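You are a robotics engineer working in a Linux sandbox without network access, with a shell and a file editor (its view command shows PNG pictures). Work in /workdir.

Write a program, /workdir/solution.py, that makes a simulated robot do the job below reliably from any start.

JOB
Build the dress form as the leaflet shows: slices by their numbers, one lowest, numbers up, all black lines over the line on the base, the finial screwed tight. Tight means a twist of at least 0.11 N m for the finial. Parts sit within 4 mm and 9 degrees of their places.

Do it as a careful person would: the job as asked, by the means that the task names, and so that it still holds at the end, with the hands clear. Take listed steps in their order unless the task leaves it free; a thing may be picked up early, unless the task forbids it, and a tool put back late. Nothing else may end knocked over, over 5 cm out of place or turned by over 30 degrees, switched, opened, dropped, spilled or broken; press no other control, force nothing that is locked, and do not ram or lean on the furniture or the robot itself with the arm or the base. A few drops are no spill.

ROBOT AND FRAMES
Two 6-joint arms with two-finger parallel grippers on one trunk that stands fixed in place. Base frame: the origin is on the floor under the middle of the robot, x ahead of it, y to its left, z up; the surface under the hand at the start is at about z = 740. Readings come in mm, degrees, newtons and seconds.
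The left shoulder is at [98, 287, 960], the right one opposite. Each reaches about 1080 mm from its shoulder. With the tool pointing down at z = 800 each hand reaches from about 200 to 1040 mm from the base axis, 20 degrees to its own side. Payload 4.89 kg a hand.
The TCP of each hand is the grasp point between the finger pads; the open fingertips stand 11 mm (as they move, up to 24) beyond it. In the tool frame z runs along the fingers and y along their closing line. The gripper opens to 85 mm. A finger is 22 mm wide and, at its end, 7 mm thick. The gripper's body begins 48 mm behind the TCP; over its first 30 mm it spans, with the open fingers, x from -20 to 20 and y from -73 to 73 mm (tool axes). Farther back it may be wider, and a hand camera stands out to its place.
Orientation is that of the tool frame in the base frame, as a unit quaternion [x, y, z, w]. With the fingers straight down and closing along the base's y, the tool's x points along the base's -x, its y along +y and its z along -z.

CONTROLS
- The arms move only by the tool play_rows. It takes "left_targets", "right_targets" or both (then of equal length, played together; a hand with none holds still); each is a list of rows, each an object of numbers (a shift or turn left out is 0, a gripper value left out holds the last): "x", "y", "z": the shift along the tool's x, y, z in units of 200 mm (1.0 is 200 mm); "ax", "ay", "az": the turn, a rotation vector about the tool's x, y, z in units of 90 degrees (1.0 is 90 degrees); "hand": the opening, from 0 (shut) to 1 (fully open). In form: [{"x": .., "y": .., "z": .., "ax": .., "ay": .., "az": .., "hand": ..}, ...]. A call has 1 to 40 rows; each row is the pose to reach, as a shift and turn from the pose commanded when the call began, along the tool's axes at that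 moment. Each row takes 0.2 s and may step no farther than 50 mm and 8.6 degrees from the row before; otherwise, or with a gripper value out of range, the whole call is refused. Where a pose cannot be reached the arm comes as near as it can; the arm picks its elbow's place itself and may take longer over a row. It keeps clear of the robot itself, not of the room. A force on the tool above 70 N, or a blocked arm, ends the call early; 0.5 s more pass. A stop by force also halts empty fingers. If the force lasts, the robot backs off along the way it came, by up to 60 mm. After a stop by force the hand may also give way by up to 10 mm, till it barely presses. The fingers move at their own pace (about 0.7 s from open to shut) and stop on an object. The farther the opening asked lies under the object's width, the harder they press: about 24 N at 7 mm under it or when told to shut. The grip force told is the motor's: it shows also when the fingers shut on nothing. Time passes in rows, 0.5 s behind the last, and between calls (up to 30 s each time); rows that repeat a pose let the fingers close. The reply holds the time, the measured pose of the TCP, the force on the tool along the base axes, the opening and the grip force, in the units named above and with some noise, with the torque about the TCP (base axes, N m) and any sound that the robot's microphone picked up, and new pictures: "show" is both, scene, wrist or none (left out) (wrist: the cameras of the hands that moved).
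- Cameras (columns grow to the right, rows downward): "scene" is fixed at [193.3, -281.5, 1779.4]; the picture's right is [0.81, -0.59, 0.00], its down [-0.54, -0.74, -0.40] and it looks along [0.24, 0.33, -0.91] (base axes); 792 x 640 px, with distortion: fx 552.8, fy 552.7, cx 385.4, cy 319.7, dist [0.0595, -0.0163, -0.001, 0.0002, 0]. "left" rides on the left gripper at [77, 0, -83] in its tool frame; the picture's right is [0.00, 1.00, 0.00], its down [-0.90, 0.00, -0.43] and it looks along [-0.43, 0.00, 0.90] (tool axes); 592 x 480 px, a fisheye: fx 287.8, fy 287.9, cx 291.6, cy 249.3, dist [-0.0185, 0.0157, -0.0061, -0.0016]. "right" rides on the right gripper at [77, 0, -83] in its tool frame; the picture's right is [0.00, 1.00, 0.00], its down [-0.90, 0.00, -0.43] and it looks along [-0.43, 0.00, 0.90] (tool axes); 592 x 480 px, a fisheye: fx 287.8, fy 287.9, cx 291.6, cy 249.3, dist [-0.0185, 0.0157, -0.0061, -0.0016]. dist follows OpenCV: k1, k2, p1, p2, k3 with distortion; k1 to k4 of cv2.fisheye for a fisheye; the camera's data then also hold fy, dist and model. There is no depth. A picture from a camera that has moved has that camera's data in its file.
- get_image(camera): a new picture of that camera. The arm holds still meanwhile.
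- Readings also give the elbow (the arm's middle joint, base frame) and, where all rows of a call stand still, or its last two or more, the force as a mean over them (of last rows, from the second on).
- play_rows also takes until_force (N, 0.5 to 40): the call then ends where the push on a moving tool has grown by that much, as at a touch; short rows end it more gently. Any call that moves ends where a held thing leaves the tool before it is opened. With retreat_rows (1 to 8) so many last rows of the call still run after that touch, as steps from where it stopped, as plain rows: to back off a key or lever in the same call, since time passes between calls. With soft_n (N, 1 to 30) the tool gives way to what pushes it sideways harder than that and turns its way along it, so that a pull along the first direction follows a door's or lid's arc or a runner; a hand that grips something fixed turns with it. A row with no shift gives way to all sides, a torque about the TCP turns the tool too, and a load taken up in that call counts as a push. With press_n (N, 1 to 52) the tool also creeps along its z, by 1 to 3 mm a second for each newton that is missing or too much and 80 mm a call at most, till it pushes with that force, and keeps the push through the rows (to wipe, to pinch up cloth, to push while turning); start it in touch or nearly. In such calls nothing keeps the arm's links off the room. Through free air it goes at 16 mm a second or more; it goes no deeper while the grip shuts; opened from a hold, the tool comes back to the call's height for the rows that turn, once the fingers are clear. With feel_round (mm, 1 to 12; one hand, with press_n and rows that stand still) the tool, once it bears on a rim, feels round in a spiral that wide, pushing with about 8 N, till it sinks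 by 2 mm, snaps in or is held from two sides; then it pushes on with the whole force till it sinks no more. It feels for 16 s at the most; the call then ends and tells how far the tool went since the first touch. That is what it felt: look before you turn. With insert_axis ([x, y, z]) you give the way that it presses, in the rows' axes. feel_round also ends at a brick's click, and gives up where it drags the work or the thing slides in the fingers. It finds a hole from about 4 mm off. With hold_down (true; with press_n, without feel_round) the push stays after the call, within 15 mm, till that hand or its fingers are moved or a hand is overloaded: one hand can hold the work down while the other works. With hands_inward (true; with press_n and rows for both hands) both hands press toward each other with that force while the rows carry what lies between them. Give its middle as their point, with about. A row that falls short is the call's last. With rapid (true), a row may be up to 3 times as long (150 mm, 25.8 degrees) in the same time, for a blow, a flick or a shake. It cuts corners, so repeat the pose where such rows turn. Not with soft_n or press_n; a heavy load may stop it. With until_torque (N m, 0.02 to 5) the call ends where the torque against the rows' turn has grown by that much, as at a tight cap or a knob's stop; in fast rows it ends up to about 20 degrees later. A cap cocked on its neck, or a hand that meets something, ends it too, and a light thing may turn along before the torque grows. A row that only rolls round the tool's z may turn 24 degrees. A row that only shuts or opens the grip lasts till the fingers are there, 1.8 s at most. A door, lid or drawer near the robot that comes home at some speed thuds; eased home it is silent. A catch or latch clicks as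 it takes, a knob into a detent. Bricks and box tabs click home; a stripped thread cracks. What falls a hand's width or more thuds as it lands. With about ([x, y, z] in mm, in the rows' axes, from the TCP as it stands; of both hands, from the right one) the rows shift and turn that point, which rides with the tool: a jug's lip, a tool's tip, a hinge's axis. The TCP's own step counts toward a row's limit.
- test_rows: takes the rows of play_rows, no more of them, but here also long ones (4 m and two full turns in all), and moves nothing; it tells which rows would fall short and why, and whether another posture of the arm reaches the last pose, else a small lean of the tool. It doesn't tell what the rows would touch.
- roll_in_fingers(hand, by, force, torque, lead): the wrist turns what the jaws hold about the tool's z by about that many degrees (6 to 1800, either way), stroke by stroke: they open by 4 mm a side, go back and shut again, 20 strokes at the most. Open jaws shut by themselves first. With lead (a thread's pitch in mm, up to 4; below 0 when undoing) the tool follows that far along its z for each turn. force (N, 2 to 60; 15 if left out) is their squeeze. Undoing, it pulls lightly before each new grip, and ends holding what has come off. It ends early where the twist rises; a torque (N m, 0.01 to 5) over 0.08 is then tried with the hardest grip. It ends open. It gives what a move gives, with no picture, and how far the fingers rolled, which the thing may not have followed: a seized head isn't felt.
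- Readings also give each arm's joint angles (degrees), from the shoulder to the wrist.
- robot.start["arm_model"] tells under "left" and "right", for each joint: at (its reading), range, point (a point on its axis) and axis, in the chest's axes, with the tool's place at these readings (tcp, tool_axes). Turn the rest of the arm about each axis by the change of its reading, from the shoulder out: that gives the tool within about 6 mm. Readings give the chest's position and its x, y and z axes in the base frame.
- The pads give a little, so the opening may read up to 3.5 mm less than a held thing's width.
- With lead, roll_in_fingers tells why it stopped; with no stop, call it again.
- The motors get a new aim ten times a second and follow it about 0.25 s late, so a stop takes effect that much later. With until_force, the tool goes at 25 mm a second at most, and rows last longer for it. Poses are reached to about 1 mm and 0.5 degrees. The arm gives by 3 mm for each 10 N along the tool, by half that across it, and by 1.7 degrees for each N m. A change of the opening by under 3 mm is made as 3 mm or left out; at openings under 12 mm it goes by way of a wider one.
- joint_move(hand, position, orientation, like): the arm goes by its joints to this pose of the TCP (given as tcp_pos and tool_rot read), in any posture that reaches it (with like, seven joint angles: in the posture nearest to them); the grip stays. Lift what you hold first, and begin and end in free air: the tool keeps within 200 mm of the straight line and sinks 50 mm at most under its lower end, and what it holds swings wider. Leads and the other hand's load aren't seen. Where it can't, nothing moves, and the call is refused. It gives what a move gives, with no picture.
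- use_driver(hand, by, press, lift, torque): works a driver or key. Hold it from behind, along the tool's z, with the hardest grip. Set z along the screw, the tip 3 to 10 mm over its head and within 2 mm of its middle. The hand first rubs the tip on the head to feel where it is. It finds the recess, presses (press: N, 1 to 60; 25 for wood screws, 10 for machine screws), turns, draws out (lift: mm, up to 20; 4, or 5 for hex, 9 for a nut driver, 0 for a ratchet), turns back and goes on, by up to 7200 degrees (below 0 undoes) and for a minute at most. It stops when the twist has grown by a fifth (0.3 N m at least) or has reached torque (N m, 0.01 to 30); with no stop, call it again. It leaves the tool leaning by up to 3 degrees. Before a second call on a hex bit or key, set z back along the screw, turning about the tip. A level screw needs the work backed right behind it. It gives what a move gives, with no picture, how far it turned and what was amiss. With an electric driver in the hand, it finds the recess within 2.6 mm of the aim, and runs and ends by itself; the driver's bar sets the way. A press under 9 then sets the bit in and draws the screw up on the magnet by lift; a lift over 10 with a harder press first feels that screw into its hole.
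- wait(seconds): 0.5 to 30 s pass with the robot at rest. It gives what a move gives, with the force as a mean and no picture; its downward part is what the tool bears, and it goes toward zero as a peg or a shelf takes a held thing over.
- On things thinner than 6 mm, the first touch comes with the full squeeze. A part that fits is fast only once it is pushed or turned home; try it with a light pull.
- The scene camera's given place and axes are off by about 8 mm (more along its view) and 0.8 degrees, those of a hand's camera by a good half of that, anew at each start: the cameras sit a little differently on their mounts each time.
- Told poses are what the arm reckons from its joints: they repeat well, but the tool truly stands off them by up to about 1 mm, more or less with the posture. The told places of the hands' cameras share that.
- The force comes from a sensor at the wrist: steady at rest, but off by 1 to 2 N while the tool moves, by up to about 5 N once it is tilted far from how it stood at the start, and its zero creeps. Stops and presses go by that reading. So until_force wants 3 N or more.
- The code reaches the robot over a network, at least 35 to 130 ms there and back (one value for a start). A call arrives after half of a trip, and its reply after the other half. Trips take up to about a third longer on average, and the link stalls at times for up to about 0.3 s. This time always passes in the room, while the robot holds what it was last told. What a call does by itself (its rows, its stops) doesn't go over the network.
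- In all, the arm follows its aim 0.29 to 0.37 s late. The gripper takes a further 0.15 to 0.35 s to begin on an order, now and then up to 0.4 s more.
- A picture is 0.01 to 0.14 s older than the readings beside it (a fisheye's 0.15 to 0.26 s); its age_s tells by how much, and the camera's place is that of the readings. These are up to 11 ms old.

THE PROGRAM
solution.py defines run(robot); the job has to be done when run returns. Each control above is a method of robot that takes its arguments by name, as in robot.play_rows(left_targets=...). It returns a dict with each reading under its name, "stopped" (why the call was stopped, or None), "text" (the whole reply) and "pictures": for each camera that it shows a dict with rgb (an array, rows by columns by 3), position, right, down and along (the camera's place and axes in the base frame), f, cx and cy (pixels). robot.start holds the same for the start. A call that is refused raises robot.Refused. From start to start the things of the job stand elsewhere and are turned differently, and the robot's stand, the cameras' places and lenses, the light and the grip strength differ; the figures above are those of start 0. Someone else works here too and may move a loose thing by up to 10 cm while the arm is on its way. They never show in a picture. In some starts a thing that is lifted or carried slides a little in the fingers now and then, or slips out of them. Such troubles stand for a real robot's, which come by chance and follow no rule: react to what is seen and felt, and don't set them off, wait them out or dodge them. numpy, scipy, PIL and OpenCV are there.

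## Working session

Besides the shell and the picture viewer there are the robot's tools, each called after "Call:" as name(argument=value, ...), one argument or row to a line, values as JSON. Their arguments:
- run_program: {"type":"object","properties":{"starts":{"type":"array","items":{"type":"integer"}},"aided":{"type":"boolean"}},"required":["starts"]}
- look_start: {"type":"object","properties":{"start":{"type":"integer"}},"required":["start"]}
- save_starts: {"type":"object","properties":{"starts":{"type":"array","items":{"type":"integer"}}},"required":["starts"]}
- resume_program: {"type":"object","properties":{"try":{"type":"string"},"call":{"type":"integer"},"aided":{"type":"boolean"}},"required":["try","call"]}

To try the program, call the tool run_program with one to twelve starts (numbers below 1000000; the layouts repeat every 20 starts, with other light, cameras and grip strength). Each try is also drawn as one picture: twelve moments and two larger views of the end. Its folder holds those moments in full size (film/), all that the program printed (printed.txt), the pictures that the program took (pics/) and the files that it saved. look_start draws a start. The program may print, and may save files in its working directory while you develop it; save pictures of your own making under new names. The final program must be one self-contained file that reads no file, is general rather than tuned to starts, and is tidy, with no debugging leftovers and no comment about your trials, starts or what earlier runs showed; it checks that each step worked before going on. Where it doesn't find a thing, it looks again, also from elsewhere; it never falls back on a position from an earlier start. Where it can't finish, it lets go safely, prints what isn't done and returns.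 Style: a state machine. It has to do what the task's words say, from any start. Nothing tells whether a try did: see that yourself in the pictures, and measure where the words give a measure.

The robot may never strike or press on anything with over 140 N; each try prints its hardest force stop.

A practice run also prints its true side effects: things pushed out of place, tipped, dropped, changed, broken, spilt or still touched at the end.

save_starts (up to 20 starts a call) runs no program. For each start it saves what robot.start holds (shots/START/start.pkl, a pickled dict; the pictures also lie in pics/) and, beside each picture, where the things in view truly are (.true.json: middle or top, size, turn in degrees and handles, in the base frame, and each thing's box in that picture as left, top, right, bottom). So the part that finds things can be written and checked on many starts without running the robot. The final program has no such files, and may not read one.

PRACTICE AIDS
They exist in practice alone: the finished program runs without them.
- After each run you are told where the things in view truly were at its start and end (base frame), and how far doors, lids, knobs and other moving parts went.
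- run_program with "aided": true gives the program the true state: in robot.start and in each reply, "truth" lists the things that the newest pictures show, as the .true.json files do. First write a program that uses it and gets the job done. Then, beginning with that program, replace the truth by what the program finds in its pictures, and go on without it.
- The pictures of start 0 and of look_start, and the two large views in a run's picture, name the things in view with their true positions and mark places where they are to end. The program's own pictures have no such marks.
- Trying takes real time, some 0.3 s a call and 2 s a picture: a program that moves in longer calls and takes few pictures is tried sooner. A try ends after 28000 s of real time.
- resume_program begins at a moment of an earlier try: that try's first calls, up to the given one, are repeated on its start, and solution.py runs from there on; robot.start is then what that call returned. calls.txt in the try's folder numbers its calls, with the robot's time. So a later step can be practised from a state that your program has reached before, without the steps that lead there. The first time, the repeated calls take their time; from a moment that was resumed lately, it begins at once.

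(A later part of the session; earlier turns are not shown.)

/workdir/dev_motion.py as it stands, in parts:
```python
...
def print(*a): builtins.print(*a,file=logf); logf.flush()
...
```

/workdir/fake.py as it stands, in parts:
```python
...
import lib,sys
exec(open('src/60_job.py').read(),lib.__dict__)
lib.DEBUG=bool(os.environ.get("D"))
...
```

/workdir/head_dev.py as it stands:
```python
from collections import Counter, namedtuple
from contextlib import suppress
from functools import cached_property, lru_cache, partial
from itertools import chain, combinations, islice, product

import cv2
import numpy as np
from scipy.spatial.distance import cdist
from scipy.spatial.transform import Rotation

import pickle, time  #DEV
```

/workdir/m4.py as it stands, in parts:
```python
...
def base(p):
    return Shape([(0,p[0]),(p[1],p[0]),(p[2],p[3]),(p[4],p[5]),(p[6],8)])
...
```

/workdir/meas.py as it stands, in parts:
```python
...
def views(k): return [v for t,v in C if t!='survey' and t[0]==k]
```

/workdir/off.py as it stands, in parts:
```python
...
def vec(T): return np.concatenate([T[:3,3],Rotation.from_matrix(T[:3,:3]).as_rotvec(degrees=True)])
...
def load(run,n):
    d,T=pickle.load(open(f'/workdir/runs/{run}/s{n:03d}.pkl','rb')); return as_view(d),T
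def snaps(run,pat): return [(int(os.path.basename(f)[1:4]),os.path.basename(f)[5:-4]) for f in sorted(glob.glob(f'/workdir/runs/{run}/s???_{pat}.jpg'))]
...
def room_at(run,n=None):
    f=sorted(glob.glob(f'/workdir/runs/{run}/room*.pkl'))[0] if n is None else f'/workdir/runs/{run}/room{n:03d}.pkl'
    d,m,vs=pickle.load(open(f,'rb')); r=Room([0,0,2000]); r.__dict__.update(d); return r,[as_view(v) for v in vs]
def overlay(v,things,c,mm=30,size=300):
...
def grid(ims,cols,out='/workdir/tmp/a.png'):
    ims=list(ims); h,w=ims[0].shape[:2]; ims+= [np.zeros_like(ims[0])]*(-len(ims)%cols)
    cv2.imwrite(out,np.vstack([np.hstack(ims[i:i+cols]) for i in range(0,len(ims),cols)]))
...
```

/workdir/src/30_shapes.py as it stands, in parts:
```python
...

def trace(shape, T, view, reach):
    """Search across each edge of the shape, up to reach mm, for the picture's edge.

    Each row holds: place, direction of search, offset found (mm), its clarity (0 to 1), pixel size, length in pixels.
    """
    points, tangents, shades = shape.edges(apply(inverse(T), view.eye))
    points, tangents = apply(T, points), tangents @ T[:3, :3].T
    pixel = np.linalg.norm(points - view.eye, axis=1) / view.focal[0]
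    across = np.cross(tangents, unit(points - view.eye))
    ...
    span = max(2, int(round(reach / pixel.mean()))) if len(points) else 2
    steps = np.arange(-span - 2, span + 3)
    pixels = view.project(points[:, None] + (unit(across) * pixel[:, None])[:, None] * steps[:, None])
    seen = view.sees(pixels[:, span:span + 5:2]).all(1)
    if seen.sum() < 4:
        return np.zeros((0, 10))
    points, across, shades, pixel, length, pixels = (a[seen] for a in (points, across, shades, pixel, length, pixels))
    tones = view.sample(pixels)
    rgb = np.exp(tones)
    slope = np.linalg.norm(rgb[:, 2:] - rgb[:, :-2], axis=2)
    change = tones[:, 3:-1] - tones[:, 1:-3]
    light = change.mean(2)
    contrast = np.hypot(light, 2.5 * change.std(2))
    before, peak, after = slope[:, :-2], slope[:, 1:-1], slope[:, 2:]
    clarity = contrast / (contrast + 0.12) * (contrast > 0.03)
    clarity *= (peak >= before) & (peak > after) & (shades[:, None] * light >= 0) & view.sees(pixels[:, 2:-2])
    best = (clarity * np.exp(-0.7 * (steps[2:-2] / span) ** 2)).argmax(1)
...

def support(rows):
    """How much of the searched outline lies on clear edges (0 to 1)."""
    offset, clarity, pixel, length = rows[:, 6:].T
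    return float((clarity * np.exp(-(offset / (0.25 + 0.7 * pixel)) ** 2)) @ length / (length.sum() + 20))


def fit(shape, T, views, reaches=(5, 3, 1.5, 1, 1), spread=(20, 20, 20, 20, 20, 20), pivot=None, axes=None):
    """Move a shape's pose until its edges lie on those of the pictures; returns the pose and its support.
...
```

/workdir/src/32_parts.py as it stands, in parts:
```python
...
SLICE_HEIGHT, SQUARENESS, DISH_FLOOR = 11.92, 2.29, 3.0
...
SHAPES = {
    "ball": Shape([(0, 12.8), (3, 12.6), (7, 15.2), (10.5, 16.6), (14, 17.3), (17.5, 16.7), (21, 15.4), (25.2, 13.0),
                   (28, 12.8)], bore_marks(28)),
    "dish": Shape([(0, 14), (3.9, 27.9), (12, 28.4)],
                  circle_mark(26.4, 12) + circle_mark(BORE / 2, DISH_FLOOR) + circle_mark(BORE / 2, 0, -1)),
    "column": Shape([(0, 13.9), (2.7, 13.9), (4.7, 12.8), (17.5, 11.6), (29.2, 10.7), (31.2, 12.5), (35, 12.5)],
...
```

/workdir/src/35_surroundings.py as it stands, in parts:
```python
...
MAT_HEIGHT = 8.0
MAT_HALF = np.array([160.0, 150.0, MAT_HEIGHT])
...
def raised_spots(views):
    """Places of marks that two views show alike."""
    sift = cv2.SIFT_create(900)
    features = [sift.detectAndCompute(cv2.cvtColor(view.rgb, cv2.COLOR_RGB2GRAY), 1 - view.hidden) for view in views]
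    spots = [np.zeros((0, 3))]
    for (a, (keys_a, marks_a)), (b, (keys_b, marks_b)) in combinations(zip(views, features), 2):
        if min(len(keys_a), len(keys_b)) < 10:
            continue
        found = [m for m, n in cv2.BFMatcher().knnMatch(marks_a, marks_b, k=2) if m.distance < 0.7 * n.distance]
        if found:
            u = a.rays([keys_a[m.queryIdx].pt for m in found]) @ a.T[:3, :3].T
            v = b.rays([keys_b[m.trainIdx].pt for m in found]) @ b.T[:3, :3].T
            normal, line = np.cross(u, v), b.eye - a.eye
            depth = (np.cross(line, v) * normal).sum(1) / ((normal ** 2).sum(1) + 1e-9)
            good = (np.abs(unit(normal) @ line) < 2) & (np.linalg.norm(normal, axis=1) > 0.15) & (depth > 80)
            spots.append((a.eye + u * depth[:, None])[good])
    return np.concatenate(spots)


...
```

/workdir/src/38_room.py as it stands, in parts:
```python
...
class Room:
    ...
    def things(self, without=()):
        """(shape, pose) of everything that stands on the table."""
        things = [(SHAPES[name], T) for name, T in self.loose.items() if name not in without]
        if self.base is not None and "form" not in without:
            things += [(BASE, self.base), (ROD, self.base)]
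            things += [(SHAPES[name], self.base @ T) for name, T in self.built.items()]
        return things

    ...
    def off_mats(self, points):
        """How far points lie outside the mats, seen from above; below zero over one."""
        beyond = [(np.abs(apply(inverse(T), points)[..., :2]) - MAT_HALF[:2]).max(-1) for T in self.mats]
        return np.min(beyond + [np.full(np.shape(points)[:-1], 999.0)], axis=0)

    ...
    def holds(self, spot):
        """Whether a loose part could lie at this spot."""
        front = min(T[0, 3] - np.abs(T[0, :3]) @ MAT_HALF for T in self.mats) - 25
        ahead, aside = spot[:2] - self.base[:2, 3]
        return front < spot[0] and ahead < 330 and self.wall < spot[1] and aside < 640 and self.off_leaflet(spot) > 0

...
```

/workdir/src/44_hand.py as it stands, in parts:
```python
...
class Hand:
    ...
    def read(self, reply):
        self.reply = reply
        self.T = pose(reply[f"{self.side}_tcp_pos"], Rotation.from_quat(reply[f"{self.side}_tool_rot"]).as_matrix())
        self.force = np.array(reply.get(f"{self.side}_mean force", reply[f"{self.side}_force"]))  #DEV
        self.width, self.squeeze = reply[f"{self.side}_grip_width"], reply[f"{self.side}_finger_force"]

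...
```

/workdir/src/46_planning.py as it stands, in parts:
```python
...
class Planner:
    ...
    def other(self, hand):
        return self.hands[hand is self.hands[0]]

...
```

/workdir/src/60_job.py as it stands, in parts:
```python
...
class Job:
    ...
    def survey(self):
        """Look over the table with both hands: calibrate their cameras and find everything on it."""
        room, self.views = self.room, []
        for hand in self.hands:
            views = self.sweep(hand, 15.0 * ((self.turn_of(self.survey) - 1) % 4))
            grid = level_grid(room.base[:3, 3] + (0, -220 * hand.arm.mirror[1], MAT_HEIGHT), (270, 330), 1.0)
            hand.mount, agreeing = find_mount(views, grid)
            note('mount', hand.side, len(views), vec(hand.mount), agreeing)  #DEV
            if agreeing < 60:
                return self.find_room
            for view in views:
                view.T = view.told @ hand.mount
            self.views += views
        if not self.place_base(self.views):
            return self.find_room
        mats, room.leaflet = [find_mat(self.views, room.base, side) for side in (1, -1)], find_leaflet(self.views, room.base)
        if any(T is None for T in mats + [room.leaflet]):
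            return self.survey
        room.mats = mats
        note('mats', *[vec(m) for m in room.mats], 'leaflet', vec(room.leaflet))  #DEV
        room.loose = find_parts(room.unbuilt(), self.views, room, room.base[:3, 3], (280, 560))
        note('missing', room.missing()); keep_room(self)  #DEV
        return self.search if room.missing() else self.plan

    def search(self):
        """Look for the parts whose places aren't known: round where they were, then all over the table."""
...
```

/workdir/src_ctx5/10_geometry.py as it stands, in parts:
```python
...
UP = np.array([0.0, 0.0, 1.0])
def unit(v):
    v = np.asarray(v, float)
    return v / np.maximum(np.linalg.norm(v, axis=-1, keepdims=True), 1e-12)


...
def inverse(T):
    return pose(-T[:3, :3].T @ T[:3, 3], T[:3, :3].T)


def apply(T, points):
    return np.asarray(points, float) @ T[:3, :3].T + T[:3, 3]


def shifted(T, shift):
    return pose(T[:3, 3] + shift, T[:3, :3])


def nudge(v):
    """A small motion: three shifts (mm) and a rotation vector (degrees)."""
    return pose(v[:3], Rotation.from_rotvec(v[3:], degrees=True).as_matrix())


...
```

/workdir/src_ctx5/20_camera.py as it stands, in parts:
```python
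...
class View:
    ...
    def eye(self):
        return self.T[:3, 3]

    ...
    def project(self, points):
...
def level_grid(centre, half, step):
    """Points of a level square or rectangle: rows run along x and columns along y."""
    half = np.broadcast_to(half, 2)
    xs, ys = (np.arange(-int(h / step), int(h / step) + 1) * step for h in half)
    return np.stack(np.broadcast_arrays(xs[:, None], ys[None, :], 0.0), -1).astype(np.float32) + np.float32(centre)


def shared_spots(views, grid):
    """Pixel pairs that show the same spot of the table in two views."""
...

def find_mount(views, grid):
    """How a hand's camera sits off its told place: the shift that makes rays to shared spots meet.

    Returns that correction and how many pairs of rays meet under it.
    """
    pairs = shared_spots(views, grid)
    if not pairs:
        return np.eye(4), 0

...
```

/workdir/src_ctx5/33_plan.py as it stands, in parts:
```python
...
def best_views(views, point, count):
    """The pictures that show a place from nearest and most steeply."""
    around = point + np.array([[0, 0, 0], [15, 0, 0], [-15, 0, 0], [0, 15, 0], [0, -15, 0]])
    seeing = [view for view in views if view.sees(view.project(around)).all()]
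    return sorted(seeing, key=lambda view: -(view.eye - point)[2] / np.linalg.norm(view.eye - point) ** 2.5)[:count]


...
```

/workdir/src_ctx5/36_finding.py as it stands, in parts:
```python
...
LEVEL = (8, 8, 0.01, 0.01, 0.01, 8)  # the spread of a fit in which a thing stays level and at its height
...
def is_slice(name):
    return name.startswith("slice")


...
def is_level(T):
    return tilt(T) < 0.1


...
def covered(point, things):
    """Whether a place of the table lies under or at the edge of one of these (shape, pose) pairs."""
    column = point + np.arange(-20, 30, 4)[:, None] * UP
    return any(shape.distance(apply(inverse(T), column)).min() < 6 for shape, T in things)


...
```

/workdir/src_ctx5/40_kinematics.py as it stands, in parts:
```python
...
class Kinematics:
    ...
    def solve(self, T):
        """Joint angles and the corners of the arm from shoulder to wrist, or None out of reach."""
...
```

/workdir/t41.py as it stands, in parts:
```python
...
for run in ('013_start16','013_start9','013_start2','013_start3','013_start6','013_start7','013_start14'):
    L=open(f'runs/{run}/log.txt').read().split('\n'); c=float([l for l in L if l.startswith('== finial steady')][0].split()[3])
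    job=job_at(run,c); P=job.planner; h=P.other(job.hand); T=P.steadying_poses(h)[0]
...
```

View /workdir/tmp/a.png

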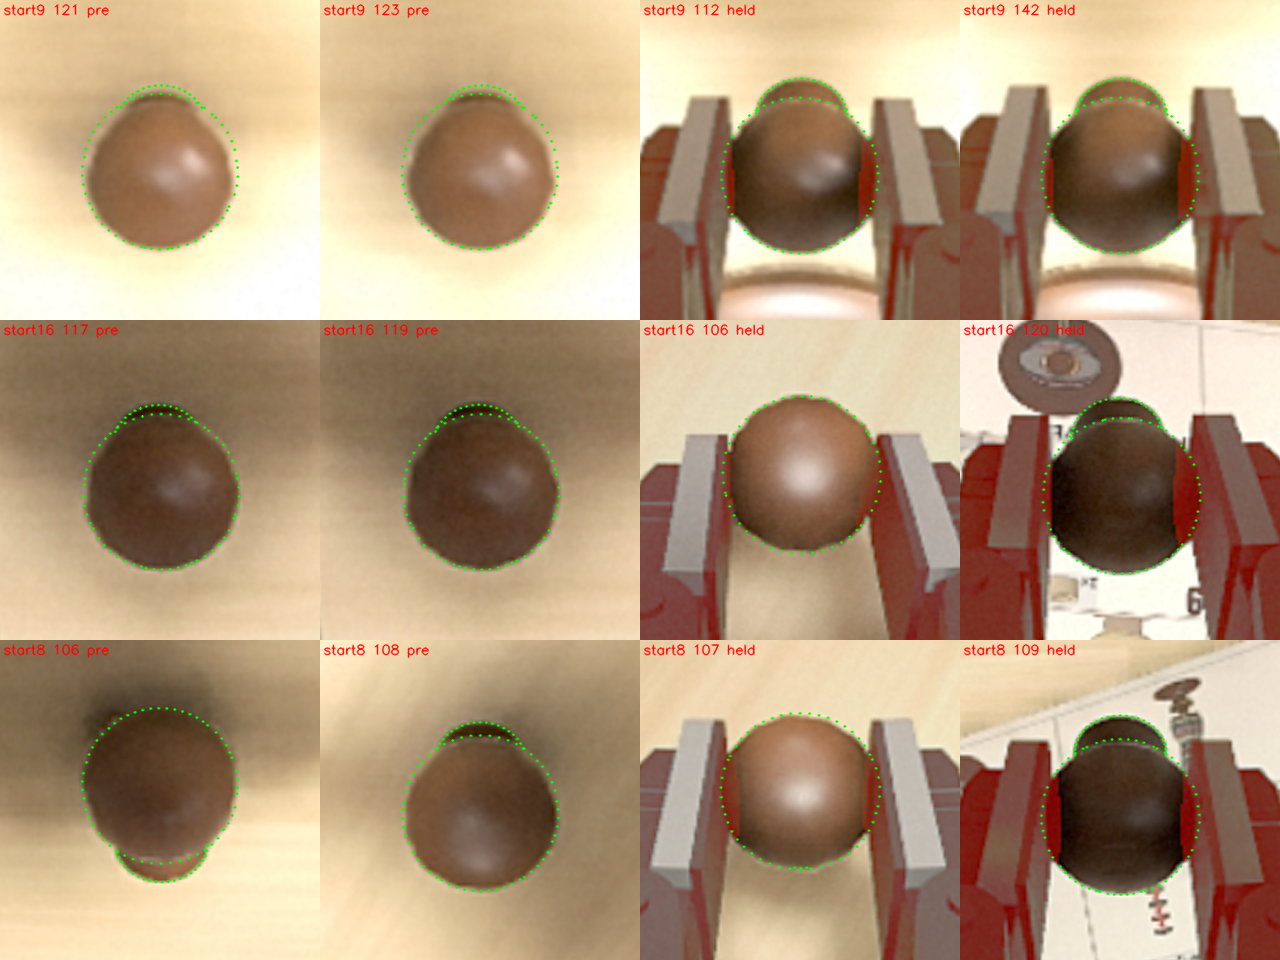

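```bash
cd /workdir; awk '/== finial plan/{p=1} p' runs/013_start9/log.txt | grep -E "^(hold |seen|grasp|r .*until_force)" | head -16 | cut -c1-175; echo;  awk '/== finial plan/{p=1} p' runs/013_start16/log.txt | grep -E "^(hold |seen|grasp|r .*until_force)" | sed -n 6,16p | cut -c1-175; echo; for s in 2 3 4 7 8 14 6 16 9 18 5; do echo "--- $s"; awk '/^==/{n=$2" "$3" "$4} /^hold /{ if ($(NF-1)!=$NF) print n, $0}' runs/013_start$s/log.txt | cut -c1-100; done
```

```text
grasp right [ 723.97 -221.77  748.      0.      0.    151.8 ] tool az 152 lean 0 direct 48 
seen [ 1.28 -0.77  0.    0.    0.   -0.  ] 0.49 True
r 10 {'until_force': 4} [ 723.2  -220.49  780.33] err [-0.7  -0.31 -0.13  0.19 -0.17  0.08] F [0.5 0.7 0.9] w 48.8 0.1 t 1272.5  
hold [ 1.28  0.48 -5.98  0.24 -0.07 -0.  ] 0.66 0.38
r 12 {'until_force': 3} [535.13 -76.06 776.33] err [-0.13  0.06 -0.13 -0.05 -0.   -0.05] F [0.  0.3 0.6] w 26.0 19.8 t 1313.7  
grasp right [536.26 -75.68 740.     0.     0.   180.  ] tool az 180 lean 0 direct 48 
seen [ 3.36  0.13 -0.   -0.    0.    0.  ] 0.36 True
r 9 {'until_force': 4} [532.9  -75.81 772.33] err [-0.1  -0.09  0.27  0.34 -0.    0.  ] F [ 0.1 -0.3  0.6] w 48.5 0.1 t 1322.4  
hold [ 3.74  0.76 -5.89  0.44  0.34 -0.08] 0.58 0.38
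r 12 {'until_force': 3} [535.75 -75.96 776.31] err [-0.05  0.06 -0.21  0.    0.   -0.09] F [0.2 0.  0.5] w 26.0 19.7 t 1364.5  
grasp right [539.53 -75.27 740.     0.    -0.   179.92] tool az 180 lean 0 direct 48 
seen [ 3.23 -0.78 -0.    0.    0.    0.  ] 0.36 True
r 10 {'until_force': 4} [536.3  -74.48 772.33] err [-0.1  -0.02 -0.23  0.    0.    0.08] F [ 0.2 -0.1  0.9] w 48.5 0.2 t 1373.3  
hold [ 3.96  0.56 -5.9   0.14 -0.11 -0.06] 0.6 0.41
r 12 {'until_force': 3} [535.31 -76.49 776.26] err [-0.01 -0.21  0.34  0.    0.    0.02] F [0.3 0.3 0.3] w 26.0 20.1 t 1415.5  
grasp right [ 539.23  -76.17  740.      0.      0.   -179.95] tool az -180 lean 0 direct 48 

grasp right [400.48 -48.98 740.     0.     0.   -60.09] tool az -60 lean 0 direct 48 
seen [ 1.37 -1.97 -0.   -0.   -0.    0.03] 0.52 True
r 10 {'until_force': 4} [399.46 -51.16 772.33] err [ 0.04 -0.54  0.37 -0.1   0.06  0.06] F [0.2 0.5 0.3] w 48.8 0.1 t 1127.0  
hold [ 0.88  0.77 -5.81  0.36  0.61 -0.03] 0.67 0.43
r 12 {'until_force': 3} [400.71 -51.42 778.3 ] err [ 0.09 -0.08  0.    0.   -0.11  0.02] F [0.2 0.2 0. ] w 25.5 19.9 t 1168.2 stopped in row 12 (right hand): the force on the 
grasp right [ 401.89  -50.83  740.      0.     -0.   -179.92] tool az -180 lean 0 direct 48 
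seen [-0.1  -0.08 -0.   -0.   -0.   -0.01] 0.56 True
r 9 {'until_force': 4} [402.   -50.74 772.33] err [ 0.1  -0.26  0.17 -0.    0.    0.04] F [0.5 0.1 0.9] w 48.8 0.1 t 1176.4  
hold [-0.34  0.62  0.02  0.    0.   -0.  ] 0.61 0.61
r 12 {'until_force': 3} [401.01 -51.63 772.6 ] err [-0.21 -0.07  0.   -0.    0.05  0.02] F [-0.7  0.1  0.6] w 25.5 19.1 t 1218.8 stopped in row 12 (right hand): the force on t
grasp right [ 400.46  -51.08  740.     -0.      0.   -179.89] tool az -180 lean 0 direct 48 

--- 2
slice 12 set_down hold [ 0.55 -0.25 -0.43  0.01  1.43 -0.67] 0.73 0.63
--- 3
--- 4
--- 7
--- 8
--- 14
slice 12 set_down hold [-1.03  0.08 -0.11  0.64  4.28 -0.61] 0.58 0.43
--- 6
--- 16
finial set_down 1158.5 hold [ 0.88  0.77 -5.81  0.36  0.61 -0.03] 0.67 0.43
--- 9
plate align 293.5 hold [ 1.5   0.54  0.22  0.79 -5.19  0.16] 0.6 0.4
plate align 318.5 hold [-0.22  0.08 -0.22  0.08 -3.66  0.88] 0.59 0.48
slice 4 set_down hold [-1.39  0.41  0.46 -0.52  2.18 -0.33] 0.53 0.43
slice 6 set_down hold [ 2.73  0.28 -5.89 -0.32 -0.1   0.5 ] 0.59 0.35
finial set_down 1304.0 hold [ 1.28  0.48 -5.98  0.24 -0.07 -0.  ] 0.66 0.38
finial set_down 1354.8 hold [ 3.74  0.76 -5.89  0.44  0.34 -0.08] 0.58 0.38
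finial set_down 1405.8 hold [ 3.96  0.56 -5.9   0.14 -0.11 -0.06] 0.6 0.41
finial set_down 1456.4 hold [ 3.13  0.21 -5.84 -0.13  0.12  0.  ] 0.59 0.4
finial set_down 1507.6 hold [ 3.42  0.23 -5.86 -0.13 -0.13 -0.  ] 0.63 0.43
finial set_down 1558.6 hold [ 3.87  0.39 -5.86  0.07  0.26 -0.03] 0.6 0.4
finial align 1582.0 hold [ 3.81  0.43 -5.88  0.07 -0.97 -0.  ] 0.63 0.34
--- 18
--- 5
slice 1 align hold [-3.69  0.4   0.42  0.57  2.35  0.45] 0.43 0.23
slice 3 set_down hold [ 0.62  0.19  1.51  1.85 -0.36 -0.96] 0.61 0.41
```

```bash
cd /workdir; cat > t42.py <<'E'
from off import *
for run,pat in (('013_start9','finial_pre'),('013_start9','finial_held'),('013_start16','finial_pre'),('013_start8','finial_held')):
    n,_=snaps(run,pat)[1]; v,T=load(run,n); c=v.project(apply(T,(0,0,18.5))).round().astype(int)
    print(run,pat,n,c)
    if 'pre' in pat:
        row=v.rgb[c[1],c[0]-32:c[0]-14]; print(row.T)
    else:
        row=v.rgb[c[1]+26:c[1]+44,c[0]]; print(row.T)
E
python3 t42.py
```

```text
013_start9 finial_pre 113 [289 253]
[[218 214 209 201 199 200 197 195 193 185 156 106  86  83  86  88  88  92]
 [184 179 175 168 167 167 164 162 160 153 126  78  58  56  57  57  56  58]
 [135 133 128 123 122 123 120 117 117 112  91  51  37  34  34  34  32  33]]
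013_start9 finial_held 114 [289 304]
[[ 98 103  96 109 135 136 134 147 179 211 229 250 255 255 255 253 253 253]
 [ 74  77  70  79  98  95  93 104 136 168 194 227 253 255 255 253 254 253]
 [ 56  58  47  50  67  61  59  73 105 141 172 211 244 252 253 253 253 251]]
013_start16 finial_pre 107 [304 256]
[[145 142 137 134 133 131 128 126 126 126  94  78  73  71  72  73  71  71]
 [112 110 106 103 102 100  97  97  97  96  64  49  46  44  45  44  43  43]
 [ 77  75  72  71  70  69  67  66  67  69  43  30  27  25  27  28  26  27]]
013_start8 finial_held 109 [292 324]
[[ 46  51  61  71  78 107 245 237 234 235 237 237 236 237 238 240 241 239]
 [ 31  37  47  56  63  95 235 228 223 223 225 225 224 225 225 226 228 227]
 [ 22  25  34  43  50  80 215 206 200 199 200 200 200 203 202 202 204 202]]
```

```bash
cd /workdir; grep -h "^mount" runs/013_start{2,3,4,7,8,14,6,16,9,18,5}/log.txt; cat > t43.py <<'E'
from off import *
import re
# offset along the line of sight that a free fit prefers, per hand
for s in (9,16,2,3,4,7,8,14,6,18,5):
    run=f'013_start{s}'; side={}; cur=None
    for l in open(f'runs/{run}/log.txt'):
        if l.startswith('grasp'): cur=l.split()[1]
        if l.startswith('   snap'): side[int(l.split()[1])]=cur
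    out={}
    for kind in ('pre','held'):
      for n,tag in snaps(run,'*_'+kind):
        name=tag[:-len(kind)-1].replace('_',' ')
        if kind=='held' and is_slice(name): continue
        v,T=load(run,n)
        if kind=='pre' and not is_level(T): continue
        sh=SHAPES[name]; d=unit(apply(T,sh.middle)-v.eye); a=unit(np.cross(d,UP)); ax=np.column_stack([d,a,np.cross(d,a)])
        T2,q=fit(sh,T,[v],(3,2,1,1,1),(15,3,3,0.01,0.01,3),None,ax)
        out.setdefault((side[n],kind),[]).append(f'{name.replace("slice ","")[:3]}:{(T2-T)[:3,3]@d:.1f}' if s==9 else (T2-T)[:3,3]@d)
    for k,o in sorted(out.items()): print(s,k,' '.join(o) if s==9 else f'{np.median(o):.1f} +-{np.std(o):.1f}',end='\n' if s==9 else '  ')
    print()
E
python3 t43.py
```

```text
mount left 8 [ 2.28 -1.04  0.5   0.03 -0.19  0.35] 1935
mount right 8 [-1.5   0.25 -9.07  0.07  0.12  0.02] 1098
mount left 8 [ 0.21 -2.92 -0.72  0.09 -0.25 -0.03] 1674
mount right 8 [-4.67 -4.6   1.94  0.61 -0.01  0.21] 948
mount left 8 [-0.84 -2.79  6.93  0.01  0.19  0.27] 1980
mount right 8 [-2.13  1.08  1.66 -0.65  0.    0.32] 1234
mount left 8 [ 4.24  3.78  0.1  -0.74  0.03 -0.04] 1382
mount right 8 [ 2.27  3.91 -8.69 -0.2  -0.39  0.09] 1071
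mount left 8 [0.82 1.92 3.01 0.25 0.08 0.23] 2062
mount right 8 [ 0.45 -3.38  4.56 -0.35 -0.14  0.24] 1189
mount left 8 [ 4.58 -2.58  6.6  -0.32 -0.07  0.36] 1856
mount right 7 [-2.83 -0.02  7.63 -0.15 -0.3   0.29] 852
mount left 7 [ 0.55  1.58 -4.96 -0.35 -0.    0.1 ] 1363
mount right 7 [ 3.09  1.36 -7.97  0.22  0.26  0.35] 998
mount left 8 [ 0.23  2.92 -5.02 -0.39  0.13  0.08] 1703
mount right 8 [-5.01  5.11  3.64  0.13  0.1   0.14] 764
mount left 7 [ 3.12  1.14 -2.4  -0.38  0.26  0.09] 919
mount right 8 [  2.27   4.07 -10.71   0.08  -0.21  -0.36] 871
mount left 8 [-1.86 -1.   -1.01 -0.02  0.1   0.08] 2219
mount right 8 [ 6.97  4.77 -1.64  0.02  0.06  0.11] 1093
mount left 8 [ 0.26 -5.52 -2.47  0.07  0.42  0.26] 1798
mount right 8 [-2.82  0.13 -0.43  0.27  0.33  0.36] 1810
9 ('left', 'held') dis:-0.0 col:0.4 nec:0.9
9 ('left', 'pre') dis:0.3 col:-0.5 2:-0.9 5:-3.0 5:-1.9 7:-0.2 9:-1.8 10:-1.0 10:-1.2 12:-2.4 nec:-1.7
9 ('right', 'held') bal:3.1 pla:-0.2 pla:0.4 pla:0.2 cap:3.0 fin:-0.2 fin:-0.5 fin:-0.4 fin:-0.6 fin:-0.4 fin:-0.8 fin:-0.5 fin:-0.2 fin:-0.0 fin:0.2 fin:0.3 fin:0.6 fin:-1.2
9 ('right', 'pre') bal:4.0 pla:4.5 pla:2.4 1:1.6 3:1.1 4:0.9 6:4.7 6:4.1 6:3.0 8:1.9 10:1.0 11:0.2 cap:0.4 fin:-0.4 fin:6.8 fin:6.9 fin:6.3 fin:6.6 fin:6.8 fin:6.5

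16 ('left', 'held') -0.1 +-0.5  16 ('left', 'pre') -1.0 +-0.8  16 ('right', 'held') -0.6 +-0.7  16 ('right', 'pre') -1.3 +-2.0  
2 ('left', 'held') 0.4 +-0.8  2 ('left', 'pre') -0.2 +-0.7  2 ('right', 'held') 0.4 +-0.7  2 ('right', 'pre') -1.1 +-1.2  
3 ('left', 'held') 0.8 +-0.1  3 ('left', 'pre') -0.9 +-1.6  3 ('right', 'held') 0.5 +-1.5  3 ('right', 'pre') -0.8 +-1.4  
4 ('left', 'held') -0.3 +-0.2  4 ('left', 'pre') -1.5 +-0.8  4 ('right', 'held') 0.9 +-0.9  4 ('right', 'pre') 0.5 +-0.8  
7 ('left', 'held') 0.1 +-1.4  7 ('left', 'pre') -1.5 +-0.8  7 ('right', 'held') 1.4 +-0.6  7 ('right', 'pre') 0.6 +-1.3  
8 ('left', 'held') -0.2 +-0.7  8 ('left', 'pre') -1.4 +-0.4  8 ('right', 'held') 0.4 +-0.9  8 ('right', 'pre') 0.0 +-1.1  
14 ('left', 'held') 0.5 +-0.8  14 ('left', 'pre') -0.6 +-0.7  14 ('right', 'held') -1.3 +-0.7  14 ('right', 'pre') -2.4 +-0.4  
6 ('left', 'held') 0.8 +-0.7  6 ('left', 'pre') -0.8 +-0.6  6 ('right', 'held') 0.7 +-0.6  6 ('right', 'pre') -0.1 +-1.0  
18 ('left', 'held') 0.4 +-0.6  18 ('left', 'pre') -0.2 +-0.7  18 ('right', 'held') 0.8 +-0.1  18 ('right', 'pre') -0.0 +-1.0  
5 ('left', 'held') 0.3 +-0.0  5 ('left', 'pre') -0.2 +-0.7  5 ('right', 'held') -0.2 +-1.8  5 ('right', 'pre') -0.2 +-1.5  
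```

```bash
cd /workdir; cat > t44.py <<'E'
from off import *
import off, inspect
src=open('src/30_shapes.py').read()
data=[]
for s in (9,16,2,3,4,7,8,14,6,18,5):
    run=f'013_start{s}'
    for kind in ('pre','held'):
      seen=set()
      for n,tag in snaps(run,'*_'+kind):
        name=tag[:-len(kind)-1].replace('_',' ')
        if kind=='held' and is_slice(name): continue
        v,T=load(run,n)
        if kind=='pre' and not is_level(T): continue
        if is_slice(name) and name not in('slice 2','slice 5','slice 8','slice 11'): continue
        if (name,round(T[2,3]/8)) in seen: continue
        seen.add((name,round(T[2,3]/8))); 
        if s==9 and name=='finial' and kind=='held': T=shifted(T,-7*unit(T[:3,3]-v.eye))
        data.append((s,kind,name,v,T))
pickle.dump([(s,k,n,v.__dict__,T) for s,k,n,v,T in data],open('tmp/t44.pkl','wb'))
for g in (1,1.6,2.2,3):
    exec(src.replace('rgb = np.exp(tones)',f'rgb = np.exp({g}*tones)').split('def support')[0].split('def trace')[1].join(['def trace','']),off.__dict__)
    out={}
    for s,kind,name,v,T in data:
        sh=SHAPES[name]; d=unit(apply(T,sh.middle)-v.eye); a=unit(np.cross(d,UP)); ax=np.column_stack([d,a,np.cross(d,a)])
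        T2,q=off.fit(sh,T,[v],(3,2,1,1,1),(15,3,3,0.01,0.01,3),None,ax)
        out.setdefault((name[:5],kind),[]).append(((T2-T)[:3,3]@d,q))
    print(g,' | '.join(f'{k[0]} {k[1][0]} {np.mean(o,0)[0]:.1f}±{np.std(o,0)[0]:.1f} q{np.mean(o,0)[1]:.2f}' for k,o in sorted(out.items())),'ALL',np.mean([np.std(o,0)[0] for o in out.values()]).round(2))
E
python3 t44.py
```

```text
1 ball h 0.0±1.3 q0.67 | ball p 1.5±1.1 q0.66 | cap h 0.4±1.4 q0.74 | cap p -1.3±1.4 q0.65 | colum h -0.3±0.5 q0.65 | colum p -0.8±0.4 q0.66 | dish h 0.3±0.4 q0.70 | dish p -0.0±0.8 q0.72 | finia h 1.9±2.3 q0.65 | finia p 1.5±2.0 q0.53 | neck h 1.3±0.7 q0.60 | neck p -1.1±0.5 q0.63 | plate h 0.0±1.2 q0.57 | plate p 1.5±1.7 q0.58 | slice p -0.6±1.3 q0.58 ALL 1.13
1.6 ball h -0.2±1.3 q0.65 | ball p 1.3±1.0 q0.63 | cap h -0.3±1.4 q0.72 | cap p -2.9±1.3 q0.62 | colum h -0.6±0.5 q0.64 | colum p -1.1±0.4 q0.65 | dish h -0.1±0.4 q0.72 | dish p -0.4±0.4 q0.76 | finia h 1.1±2.4 q0.65 | finia p 1.5±2.5 q0.52 | neck h 0.9±0.6 q0.60 | neck p -1.0±0.4 q0.62 | plate h 0.0±1.3 q0.56 | plate p 1.6±1.8 q0.57 | slice p -0.3±1.3 q0.58 ALL 1.13
2.2 ball h -0.5±1.3 q0.62 | ball p 1.2±1.1 q0.60 | cap h -0.8±1.4 q0.71 | cap p -4.1±1.4 q0.60 | colum h -0.9±0.4 q0.63 | colum p -1.3±0.4 q0.63 | dish h -0.3±0.4 q0.73 | dish p -0.6±0.4 q0.78 | finia h 0.6±2.4 q0.64 | finia p 0.6±1.8 q0.52 | neck h 0.6±0.5 q0.59 | neck p -0.8±0.4 q0.60 | plate h -0.1±1.2 q0.54 | plate p 1.6±1.9 q0.56 | slice p -0.0±1.4 q0.57 ALL 1.09
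3 ball h -0.8±1.3 q0.58 | ball p 1.0±1.5 q0.55 | cap h -1.2±1.4 q0.69 | cap p -5.2±1.6 q0.58 | colum h -1.2±0.4 q0.60 | colum p -1.3±0.6 q0.58 | dish h -0.5±0.5 q0.72 | dish p -0.7±0.4 q0.78 | finia h -0.0±2.3 q0.62 | finia p 0.1±1.7 q0.51 | neck h 0.4±0.5 q0.57 | neck p -0.2±0.8 q0.55 | plate h -0.2±1.2 q0.52 | plate p 1.7±1.9 q0.54 | slice p 0.4±1.4 q0.54 ALL 1.16
```

```bash
cd /workdir; cat > t45.py <<'E'
from off import *
import re
for s in (9,14,16,2,3,4,7,8,6,18,5):
    run=f'013_start{s}'; room,views=room_at(run,1); cnt=[int(l.split()[2]) for l in open(f'runs/{run}/log.txt') if l.startswith('mount')]
    out=[]
    for side,vs in ((1,views[:cnt[0]]),(-1,views[cnt[0]:])):
        grid_=level_grid(room.base[:3, 3] + (0, 220*side, MAT_HEIGHT), (270, 330), 1.0)
        Z=[]
        for i,j,ri,rj in shared_spots(vs,grid_):
            a,b=vs[i],vs[j]; u,v=ri@a.T[:3,:3].T,rj@b.T[:3,:3].T
            normal,line=np.cross(u,v),b.eye-a.eye
            depth=(np.cross(line,v)*normal).sum(1)/((normal**2).sum(1)+1e-9)
            good=(np.abs(unit(normal)@line)<1)&(np.linalg.norm(normal,axis=1)>0.25)
            Z.append((a.eye+u*depth[:,None])[good])
        Z=np.concatenate(Z); off_=room.off_mats(Z); w=Z[(off_>6)&(np.abs(Z[:,2]-740)<7),2]; m=Z[(off_<-6)&(np.abs(Z[:,2]-748)<5),2]; t=Z[(off_<-6)&(np.abs(Z[:,2]-760)<5),2]
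        out.append(f'wood n{len(w):4d} {np.median(w)-740:5.2f}±{np.std(w):.1f} mat n{len(m):4d} {np.median(m)-748:5.2f} tops n{len(t):4d} {np.median(t)-760:5.2f}')
    print(s,' | '.join(out))
E
python3 t45.py
```

```text
9 wood n   4  4.47±2.3 mat n   7  0.78 tops n 301  0.02 | wood n  10  0.91±4.3 mat n  59  2.31 tops n 136 -4.20
14 wood n  19  0.57±2.3 mat n   9  2.69 tops n 772  0.33 | wood n  12  4.35±1.7 mat n  22  3.62 tops n 254  1.67
16 wood n   6  2.53±4.7 mat n  28 -0.21 tops n 787 -0.01 | wood n  13  1.10±2.9 mat n  19  0.76 tops n 201  0.49
2 wood n  27 -0.08±3.3 mat n  30 -0.63 tops n 755 -1.03 | wood n  12  0.68±3.4 mat n   9 -1.56 tops n 451  0.42
3 wood n  12  0.65±4.3 mat n  17  0.59 tops n 674  0.17 | wood n  14  1.97±2.2 mat n  18  0.41 tops n 405  0.56
4 wood n  17  1.50±3.2 mat n   9  0.55 tops n 861  0.79 | wood n  12  3.86±4.4 mat n  17  0.57 tops n 399 -0.72
7 wood n   0   nan±nan mat n  16  1.15 tops n 674  1.14 | wood n  12  4.26±2.6 mat n  15  2.51 tops n 383 -0.93
8 wood n  36 -0.45±3.3 mat n  30  0.31 tops n 765 -0.00 | wood n  13 -0.35±3.6 mat n  17  1.25 tops n 443 -0.67
6 wood n   6  1.05±2.8 mat n  15  1.35 tops n 594  0.31 | wood n   4  3.84±3.2 mat n   7  1.42 tops n 444 -1.05
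18 wood n  18  0.39±2.7 mat n  28  3.14 tops n1066 -0.07 | wood n   9 -0.75±2.8 mat n   8  0.90 tops n 455 -1.35
5 wood n   6 -0.33±0.9 mat n  25  0.15 tops n 874 -0.46 | wood n  27  0.60±3.4 mat n  27  0.80 tops n 799  0.00
numpy/_core/fromnumeric.py:3860: RuntimeWarning: Mean of empty slice.
  return _methods._mean(a, axis=axis, dtype=dtype,
numpy/_core/_methods.py:144: RuntimeWarning: invalid value encountered in scalar divide
  ret = ret.dtype.type(ret / rcount)
numpy/_core/_methods.py:222: RuntimeWarning: Degrees of freedom <= 0 for slice
  ret = _var(a, axis=axis, dtype=dtype, out=out, ddof=ddof,
numpy/_core/_methods.py:180: RuntimeWarning: invalid value encountered in divide
  arrmean = um.true_divide(arrmean, div, out=arrmean,
numpy/_core/_methods.py:214: RuntimeWarning: invalid value encountered in scalar divide
  ret = ret.dtype.type(ret / rcount)
```

```bash
cd /workdir; python3 - <<'E'
s=open('src/20_camera.py').read()
a=s.index('def find_mount'); 
s=s[:a]+'''def meeting(eye_a, a, eye_b, b):
    """Where rays from two eyes come nearest to each other."""
    normal = np.cross(a, b)
    return eye_a + a * ((np.cross(eye_b - eye_a, b) * normal).sum(1) / ((normal ** 2).sum(1) + 1e-9))[:, None]


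def find_mount(views, grid, level):
    """How a hand's camera sits off its told place: the shift that makes rays to shared spots meet.

    Most of these spots lie at the given level, which settles the depth.
    Returns that correction and how many pairs of rays meet under it.
    """
    pairs = shared_spots(views, grid)
    if not pairs:
        return np.eye(4), 0

    def misses(v):
        """By how many pixels each pair of rays misses: each other, and the level."""
        cameras = [view.told @ nudge(v[:6]) @ nudge(own) for view, own in zip(views, v[6:].reshape(-1, 6))]
        angles = []
        for i, j, rays_i, rays_j in pairs:
            eye_a, eye_b = cameras[i][:3, 3], cameras[j][:3, 3]
            a, b, line = rays_i @ cameras[i][:3, :3].T, rays_j @ cameras[j][:3, :3].T, unit(eye_b - eye_a)
            apart = np.cross(a, b) @ line / np.sqrt(2 - (a @ line) ** 2 - (b @ line) ** 2)
            above = (meeting(eye_a, a, eye_b, b)[:, 2] - level) / (eye_a[2] - level) * np.linalg.norm(a - b, axis=1) / 2
            angles.append(np.array([apart, above]) * views[i].focal[0])
        return np.concatenate(angles, axis=1)

    spread = np.concatenate([[5, 5, 5, 0.6, 0.6, 0.6], np.tile([0.15, 0.15, 0.15, 0.02, 0.02, 0.02], len(views))])
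    v = np.zeros(len(spread))
    for scale, kinds in ((3.0, 1), (1.5, 1), (0.7, 1), (1.2, 2), (0.7, 2), (0.4, 2), (0.4, 2)):
        residual = misses(v)[:kinds].ravel()
        slopes = np.column_stack([misses(v + step)[:kinds].ravel() - residual for step in 0.01 * np.eye(len(v))]) / 0.01
        weight = 1 / (1 + (residual / scale) ** 2) ** 2 / (2 * scale) ** 2
        v -= np.linalg.solve(slopes.T @ (weight[:, None] * slopes) + np.diag(spread ** -2.0),
                             slopes.T @ (weight * residual) + v / spread ** 2)
    return nudge(v[:6]), int((np.abs(misses(v)[0]) < 0.7).sum())


'''
open('src/20_camera.py','w').write(s)
def sub(f,a,b):
    s=open(f).read(); assert s.count(a)==1,(f,a,s.count(a)); open(f,'w').write(s.replace(a,b))
sub('src/35_surroundings.py','''            normal, line = np.cross(u, v), b.eye - a.eye
            depth = (np.cross(line, v) * normal).sum(1) / ((normal ** 2).sum(1) + 1e-9)
            good = (np.abs(unit(normal) @ line) < 2) & (np.linalg.norm(normal, axis=1) > 0.15) & (depth > 80)
            spots.append((a.eye + u * depth[:, None])[good])
''','''            normal, met = np.cross(u, v), meeting(a.eye, u, b.eye, v)
            good = (np.abs(unit(normal) @ (b.eye - a.eye)) < 2) & (np.linalg.norm(normal, axis=1) > 0.15)
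            spots.append(met[good & (((met - a.eye) * u).sum(1) > 80)])
''')
sub('src/60_job.py','find_mount(views, grid)','find_mount(views, grid, room.table + MAT_HEIGHT + SLICE_HEIGHT)')
E
cat > t46.py <<'E'
from off import *
import re
for s in (9,14,16,2,3,4,7,8,6,18,5):
    run=f'013_start{s}'; room,views=room_at(run,1); cnt=[int(l.split()[2]) for l in open(f'runs/{run}/log.txt') if l.startswith('mount')]
    side={}; cur=None
    for l in open(f'runs/{run}/log.txt'):
        if l.startswith('grasp'): cur=l.split()[1]
        if l.startswith('   snap'): side[int(l.split()[1])]=cur
    for sd,sign,vs in (('left',1,views[:cnt[0]]),('right',-1,views[cnt[0]:])):
        old=inverse(vs[0].told)@vs[0].T
        M,n=find_mount(vs,level_grid(room.base[:3, 3] + (0, 220*sign, MAT_HEIGHT), (270, 330), 1.0),759.92)
        res=[]
        for k,tag in snaps(run,'*_pre'):
            name=tag[:-4].replace('_',' ')
            if side[k]!=sd or name=='finial': continue
            v,T=load(run,k)
            if not is_level(T): continue
            r=[]
            for m in (old,M):
                v.T=v.told@m; sh=SHAPES[name]; T1=fit(sh,T,[v],(4,2,1,1),LEVEL)[0]
                d=unit(apply(T1,sh.middle)-v.eye); a=unit(np.cross(d,UP)); ax=np.column_stack([d,a,np.cross(d,a)])
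                r.append((fit(sh,T1,[v],(3,2,1,1,1),(15,3,3,0.01,0.01,3),None,ax)[0]-T1)[:3,3]@d)
            res.append(r)
        print(s,sd,n,'change',vec(inverse(old)@M),'sight old/new',np.median(res,0),flush=True)
E
python3 t46.py
```

```text
9 left 861 change [ 0.12 -0.04 -0.15 -0.01 -0.    0.  ] sight old/new [-1.17 -1.3 ]
9 right 927 change [-0.33  2.05 -4.03  0.05  0.03  0.  ] sight old/new [ 1.87 -0.63]
14 left 1775 change [ 0.22 -0.01  0.13  0.01 -0.04 -0.  ] sight old/new [-0.62 -0.53]
14 right 916 change [-0.27  0.01  2.03  0.05  0.03  0.02] sight old/new [-2.44 -0.78]
16 left 1803 change [ 0.22  0.08 -0.14  0.01 -0.03 -0.01] sight old/new [-0.96 -1.05]
16 right 1001 change [-0.92  1.32  0.58  0.08  0.05  0.07] sight old/new [-2.35 -1.37]
2 left 1947 change [ 0.13  0.29 -0.75 -0.   -0.02  0.01] sight old/new [-0.21 -0.8 ]
2 right 1158 change [-0.3  -0.09  0.38  0.01  0.05  0.01] sight old/new [-1.26 -0.99]
3 left 1731 change [ 0.04  0.03  0.04  0.01 -0.    0.01] sight old/new [-0.94 -0.88]
3 right 1008 change [-0.35 -0.25  0.37  0.    0.06  0.03] sight old/new [-0.91 -0.63]
4 left 1904 change [ 0.23 -0.18  0.5   0.01 -0.05 -0.01] sight old/new [-1.51 -1.06]
4 right 1190 change [-0.1   0.38 -0.51 -0.   -0.01  0.03] sight old/new [0.09 0.06]
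7 left 1372 change [ 0.46 -0.17  0.68 -0.01 -0.06 -0.02] sight old/new [-1.49 -0.98]
7 right 1082 change [ 0.21  0.14 -0.67 -0.02 -0.03 -0.  ] sight old/new [ 0.01 -0.38]
8 left 2032 change [ 0.11  0.21 -0.02  0.03 -0.02  0.  ] sight old/new [-1.41 -1.34]
8 right 1163 change [-0.04  0.13 -0.6  -0.03  0.    0.  ] sight old/new [ 0.04 -0.4 ]
6 left 1383 change [ 0.24 -0.35  0.09 -0.05 -0.04 -0.01] sight old/new [-0.79 -0.75]
6 right 1040 change [-0.16  0.15 -1.11 -0.04  0.03  0.01] sight old/new [-0.12 -0.81]
18 left 2187 change [ 0.01 -0.24 -0.24 -0.05  0.01 -0.01] sight old/new [-0.19 -0.47]
18 right 1160 change [-0.01  0.5  -0.93  0.02 -0.01  0.02] sight old/new [-0.02 -0.6 ]
5 left 1880 change [ 0.   -0.15 -0.32 -0.04  0.01  0.  ] sight old/new [-0.22 -0.58]
5 right 1753 change [-0.18  0.02  0.18  0.02  0.04  0.01] sight old/new [-0.23 -0.06]
```

```bash
cd /workdir; awk '/== slice 10 plan/{p=1} p' runs/013_start18/log.txt | grep -v "^[lr] " | cut -c1-170 | head -50; grep "^mats" runs/013_start18/log.txt; ls runs/013_start18/room*; cat > t47.py <<'E'
from off import *
ims=[]
for run,spot in (('013_start18',(195,-347,752)),('013_start5',(375,-97,756))):
    f=sorted(glob.glob(f'runs/{run}/room*.pkl'))[-1]; room,views=room_at(run,int(f[-7:-4]))
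    print(run,len(views),room.holds(np.array(spot)),covered(np.array(spot,float),room.things()),[round(T[0, 3] - np.abs(T[0, :3]) @ MAT_HALF) for T in room.mats])
    near=best_views(views,np.array(spot,float),4); print(len(near))
    for v in near: ims.append(overlay(v,[],spot,75,320))
    while len(ims)%4: ims.append(ims[0]*0)
grid(ims,4)
E
python3 t47.py
```

```text
== slice 10 plan 706.0 cpu 39
grasp right [ 277.44 -324.9   748.      0.      0.    -87.13] tool az -87 lean 55 direct 71 
== slice 10 approach 706.0 cpu 40
seen [0.81 0.23 0.   0.   0.   0.23] 0.66 True
   snap 71
  nb cap 0.61
reads 0.96 0.68
== slice 10 grip 715.4 cpu 40
== slice 10 align 725.8 cpu 40
TROUBLE stopped in row 18 (right hand): the held thing left the tool; the commanded pose is now the measured one 
== slice 10 recover 730.6 cpu 41
== slice 10 inspect 735.1 cpu 41
built [ 0.56  0.5  -0.01 -0.01  0.    0.23] 0.3 [0.46]
   snap 72
== slice 10 search 747.6 cpu 42
try slice 10 [ 500.3 -162.2  757. ] 0.05 170
try slice 10 [523.3 -98.2 757. ] 0.03 179
try slice 10 [306.3 -35.2 757. ] 0.05 180
try slice 10 [525.3  51.8 757. ] 0.01 177
try slice 10 [ 491.3 -116.2  757. ] 0.03 180
try slice 10 [ 383.3 -106.2  757. ] 0.03 179
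try finial [ 528.45 -255.49  757.  ] 0.54 0
try cap [209.85 -12.07 757.  ] 0.11 0
try cap [209.85  45.93 757.  ] 0.12 0
try cap [ 427.05 -394.3   757.  ] 0.56 0
try neck [280.85 164.93 757.  ] 0.69 0
try neck [728.85 191.93 757.  ] 0.16 90
try neck [ 228.85 -356.07  757.  ] 0.19 27
try neck [ 285.85 -640.07  757.  ] 0.13 0
try neck [ 344.85 -639.07  757.  ] 0.12 0
still missing []
== slice 10 plan 820.8 cpu 51
NO GRASP [ 198.42 -345.2   740.      0.      0.    -67.51]
== slice 10 search 820.8 cpu 51
still missing []
== slice 10 plan 832.6 cpu 52
NO GRASP [ 197.64 -346.16  740.      0.      0.    -67.56]
== slice 10 search 832.6 cpu 52
still missing []
== slice 10 plan 839.7 cpu 53
NO GRASP [ 197.57 -346.09  740.      0.      0.    -67.68]
== slice 10 search 839.7 cpu 53
still missing []
== slice 10 plan 846.7 cpu 55
NO GRASP [ 197.56 -346.11  740.      0.      0.    -67.74]
== slice 10 search 846.7 cpu 55
still missing []
== slice 10 plan 853.8 cpu 56
NO GRASP [ 197.67 -346.13  740.      0.      0.    -67.71]
== slice 10 search 853.8 cpu 56
mats [395.31 215.31 740.     0.     0.    -7.49] [ 395.52 -325.73  740.     -0.      0.     -0.04] leaflet [658.75 -28.87 740.     2.95 -59.77   5.13]
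runs/013_start18/room001.pkl
runs/013_start18/room023.pkl
runs/013_start18/room073.pkl
runs/013_start18/room074.pkl
runs/013_start18/room075.pkl
runs/013_start18/room076.pkl
runs/013_start18/room077.pkl
runs/013_start18/room078.pkl
runs/013_start18/room079.pkl
runs/013_start18/room080.pkl
runs/013_start18/room081.pkl
runs/013_start18/room082.pkl
runs/013_start18/room083.pkl
runs/013_start18/room084.pkl
013_start18 18 True True [217, 235]
4
013_start5 18 True True [225, 247]
4
```

View /workdir/tmp/a.png

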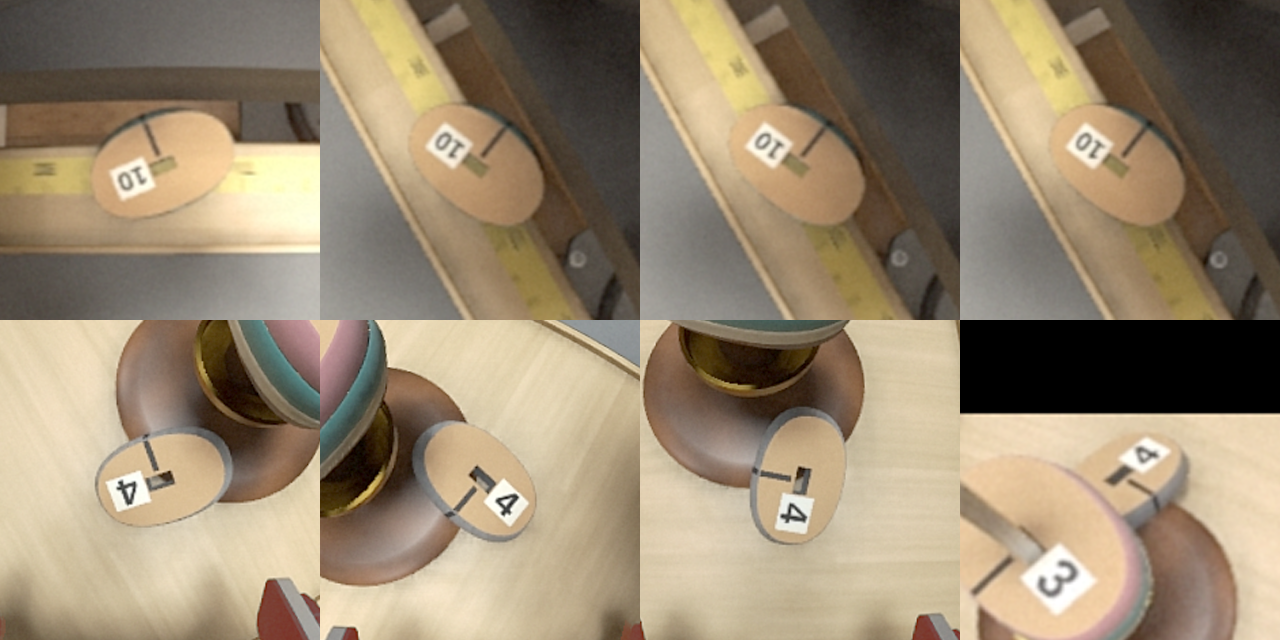

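```bash
cd /workdir; cat > t48.py <<'E'
import re,glob,numpy as np
for f in sorted(glob.glob('runs/01[13]*/log.txt')+glob.glob('runs/009*/log.txt')):
    L=open(f).read().split('\n'); name=None; lift=None; base=None; n=0
    for i,l in enumerate(L):
        if l.startswith('base') and base is None: base=l[5:30]
        if l.startswith('=='):
            m=re.match(r'== (.*) (\w+) ([\d.]+)',l); name,state=m[1],m[2]
            if state=='grip': lift=None
        if re.match(r'[lr] \d',l) and 'left the tool' in l:
            t=float(re.search(r' t ([\d.]+)',l)[1]); pos=re.search(r'\[(.*?)\]',l.split('}')[-1])[1]
            prev=[x for x in L[max(0,i-12):i] if re.match(r'[lr] \d',x)]
            w=re.search(r' w (\S+) (\S+) t ([\d.]+)',prev[-1])
            nxt=[x for x in L[i:] if x.startswith(('grasp','NO GRASP'))][:1]
            print(f[5:-8],name,state,'row',re.search(r'row (\d+)',l)[1],'of',l.split()[1],'at',np.array(pos.split(),float).round(),'w/F',w[1],w[2],'->',re.search(r'\[(.*?)\]',nxt[0])[1].split() if nxt else None)
E
python3 t48.py | sed "s/'//g"
```

```text
Traceback (most recent call last):
  File "/workdir/t48.py", line 7, in <module>
    m=re.match(r'== (.*) (\w+) ([\d.]+)',l); name,state=m[1],m[2]
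                                                        ~^^^
TypeError: 'NoneType' object is not subscriptable
```

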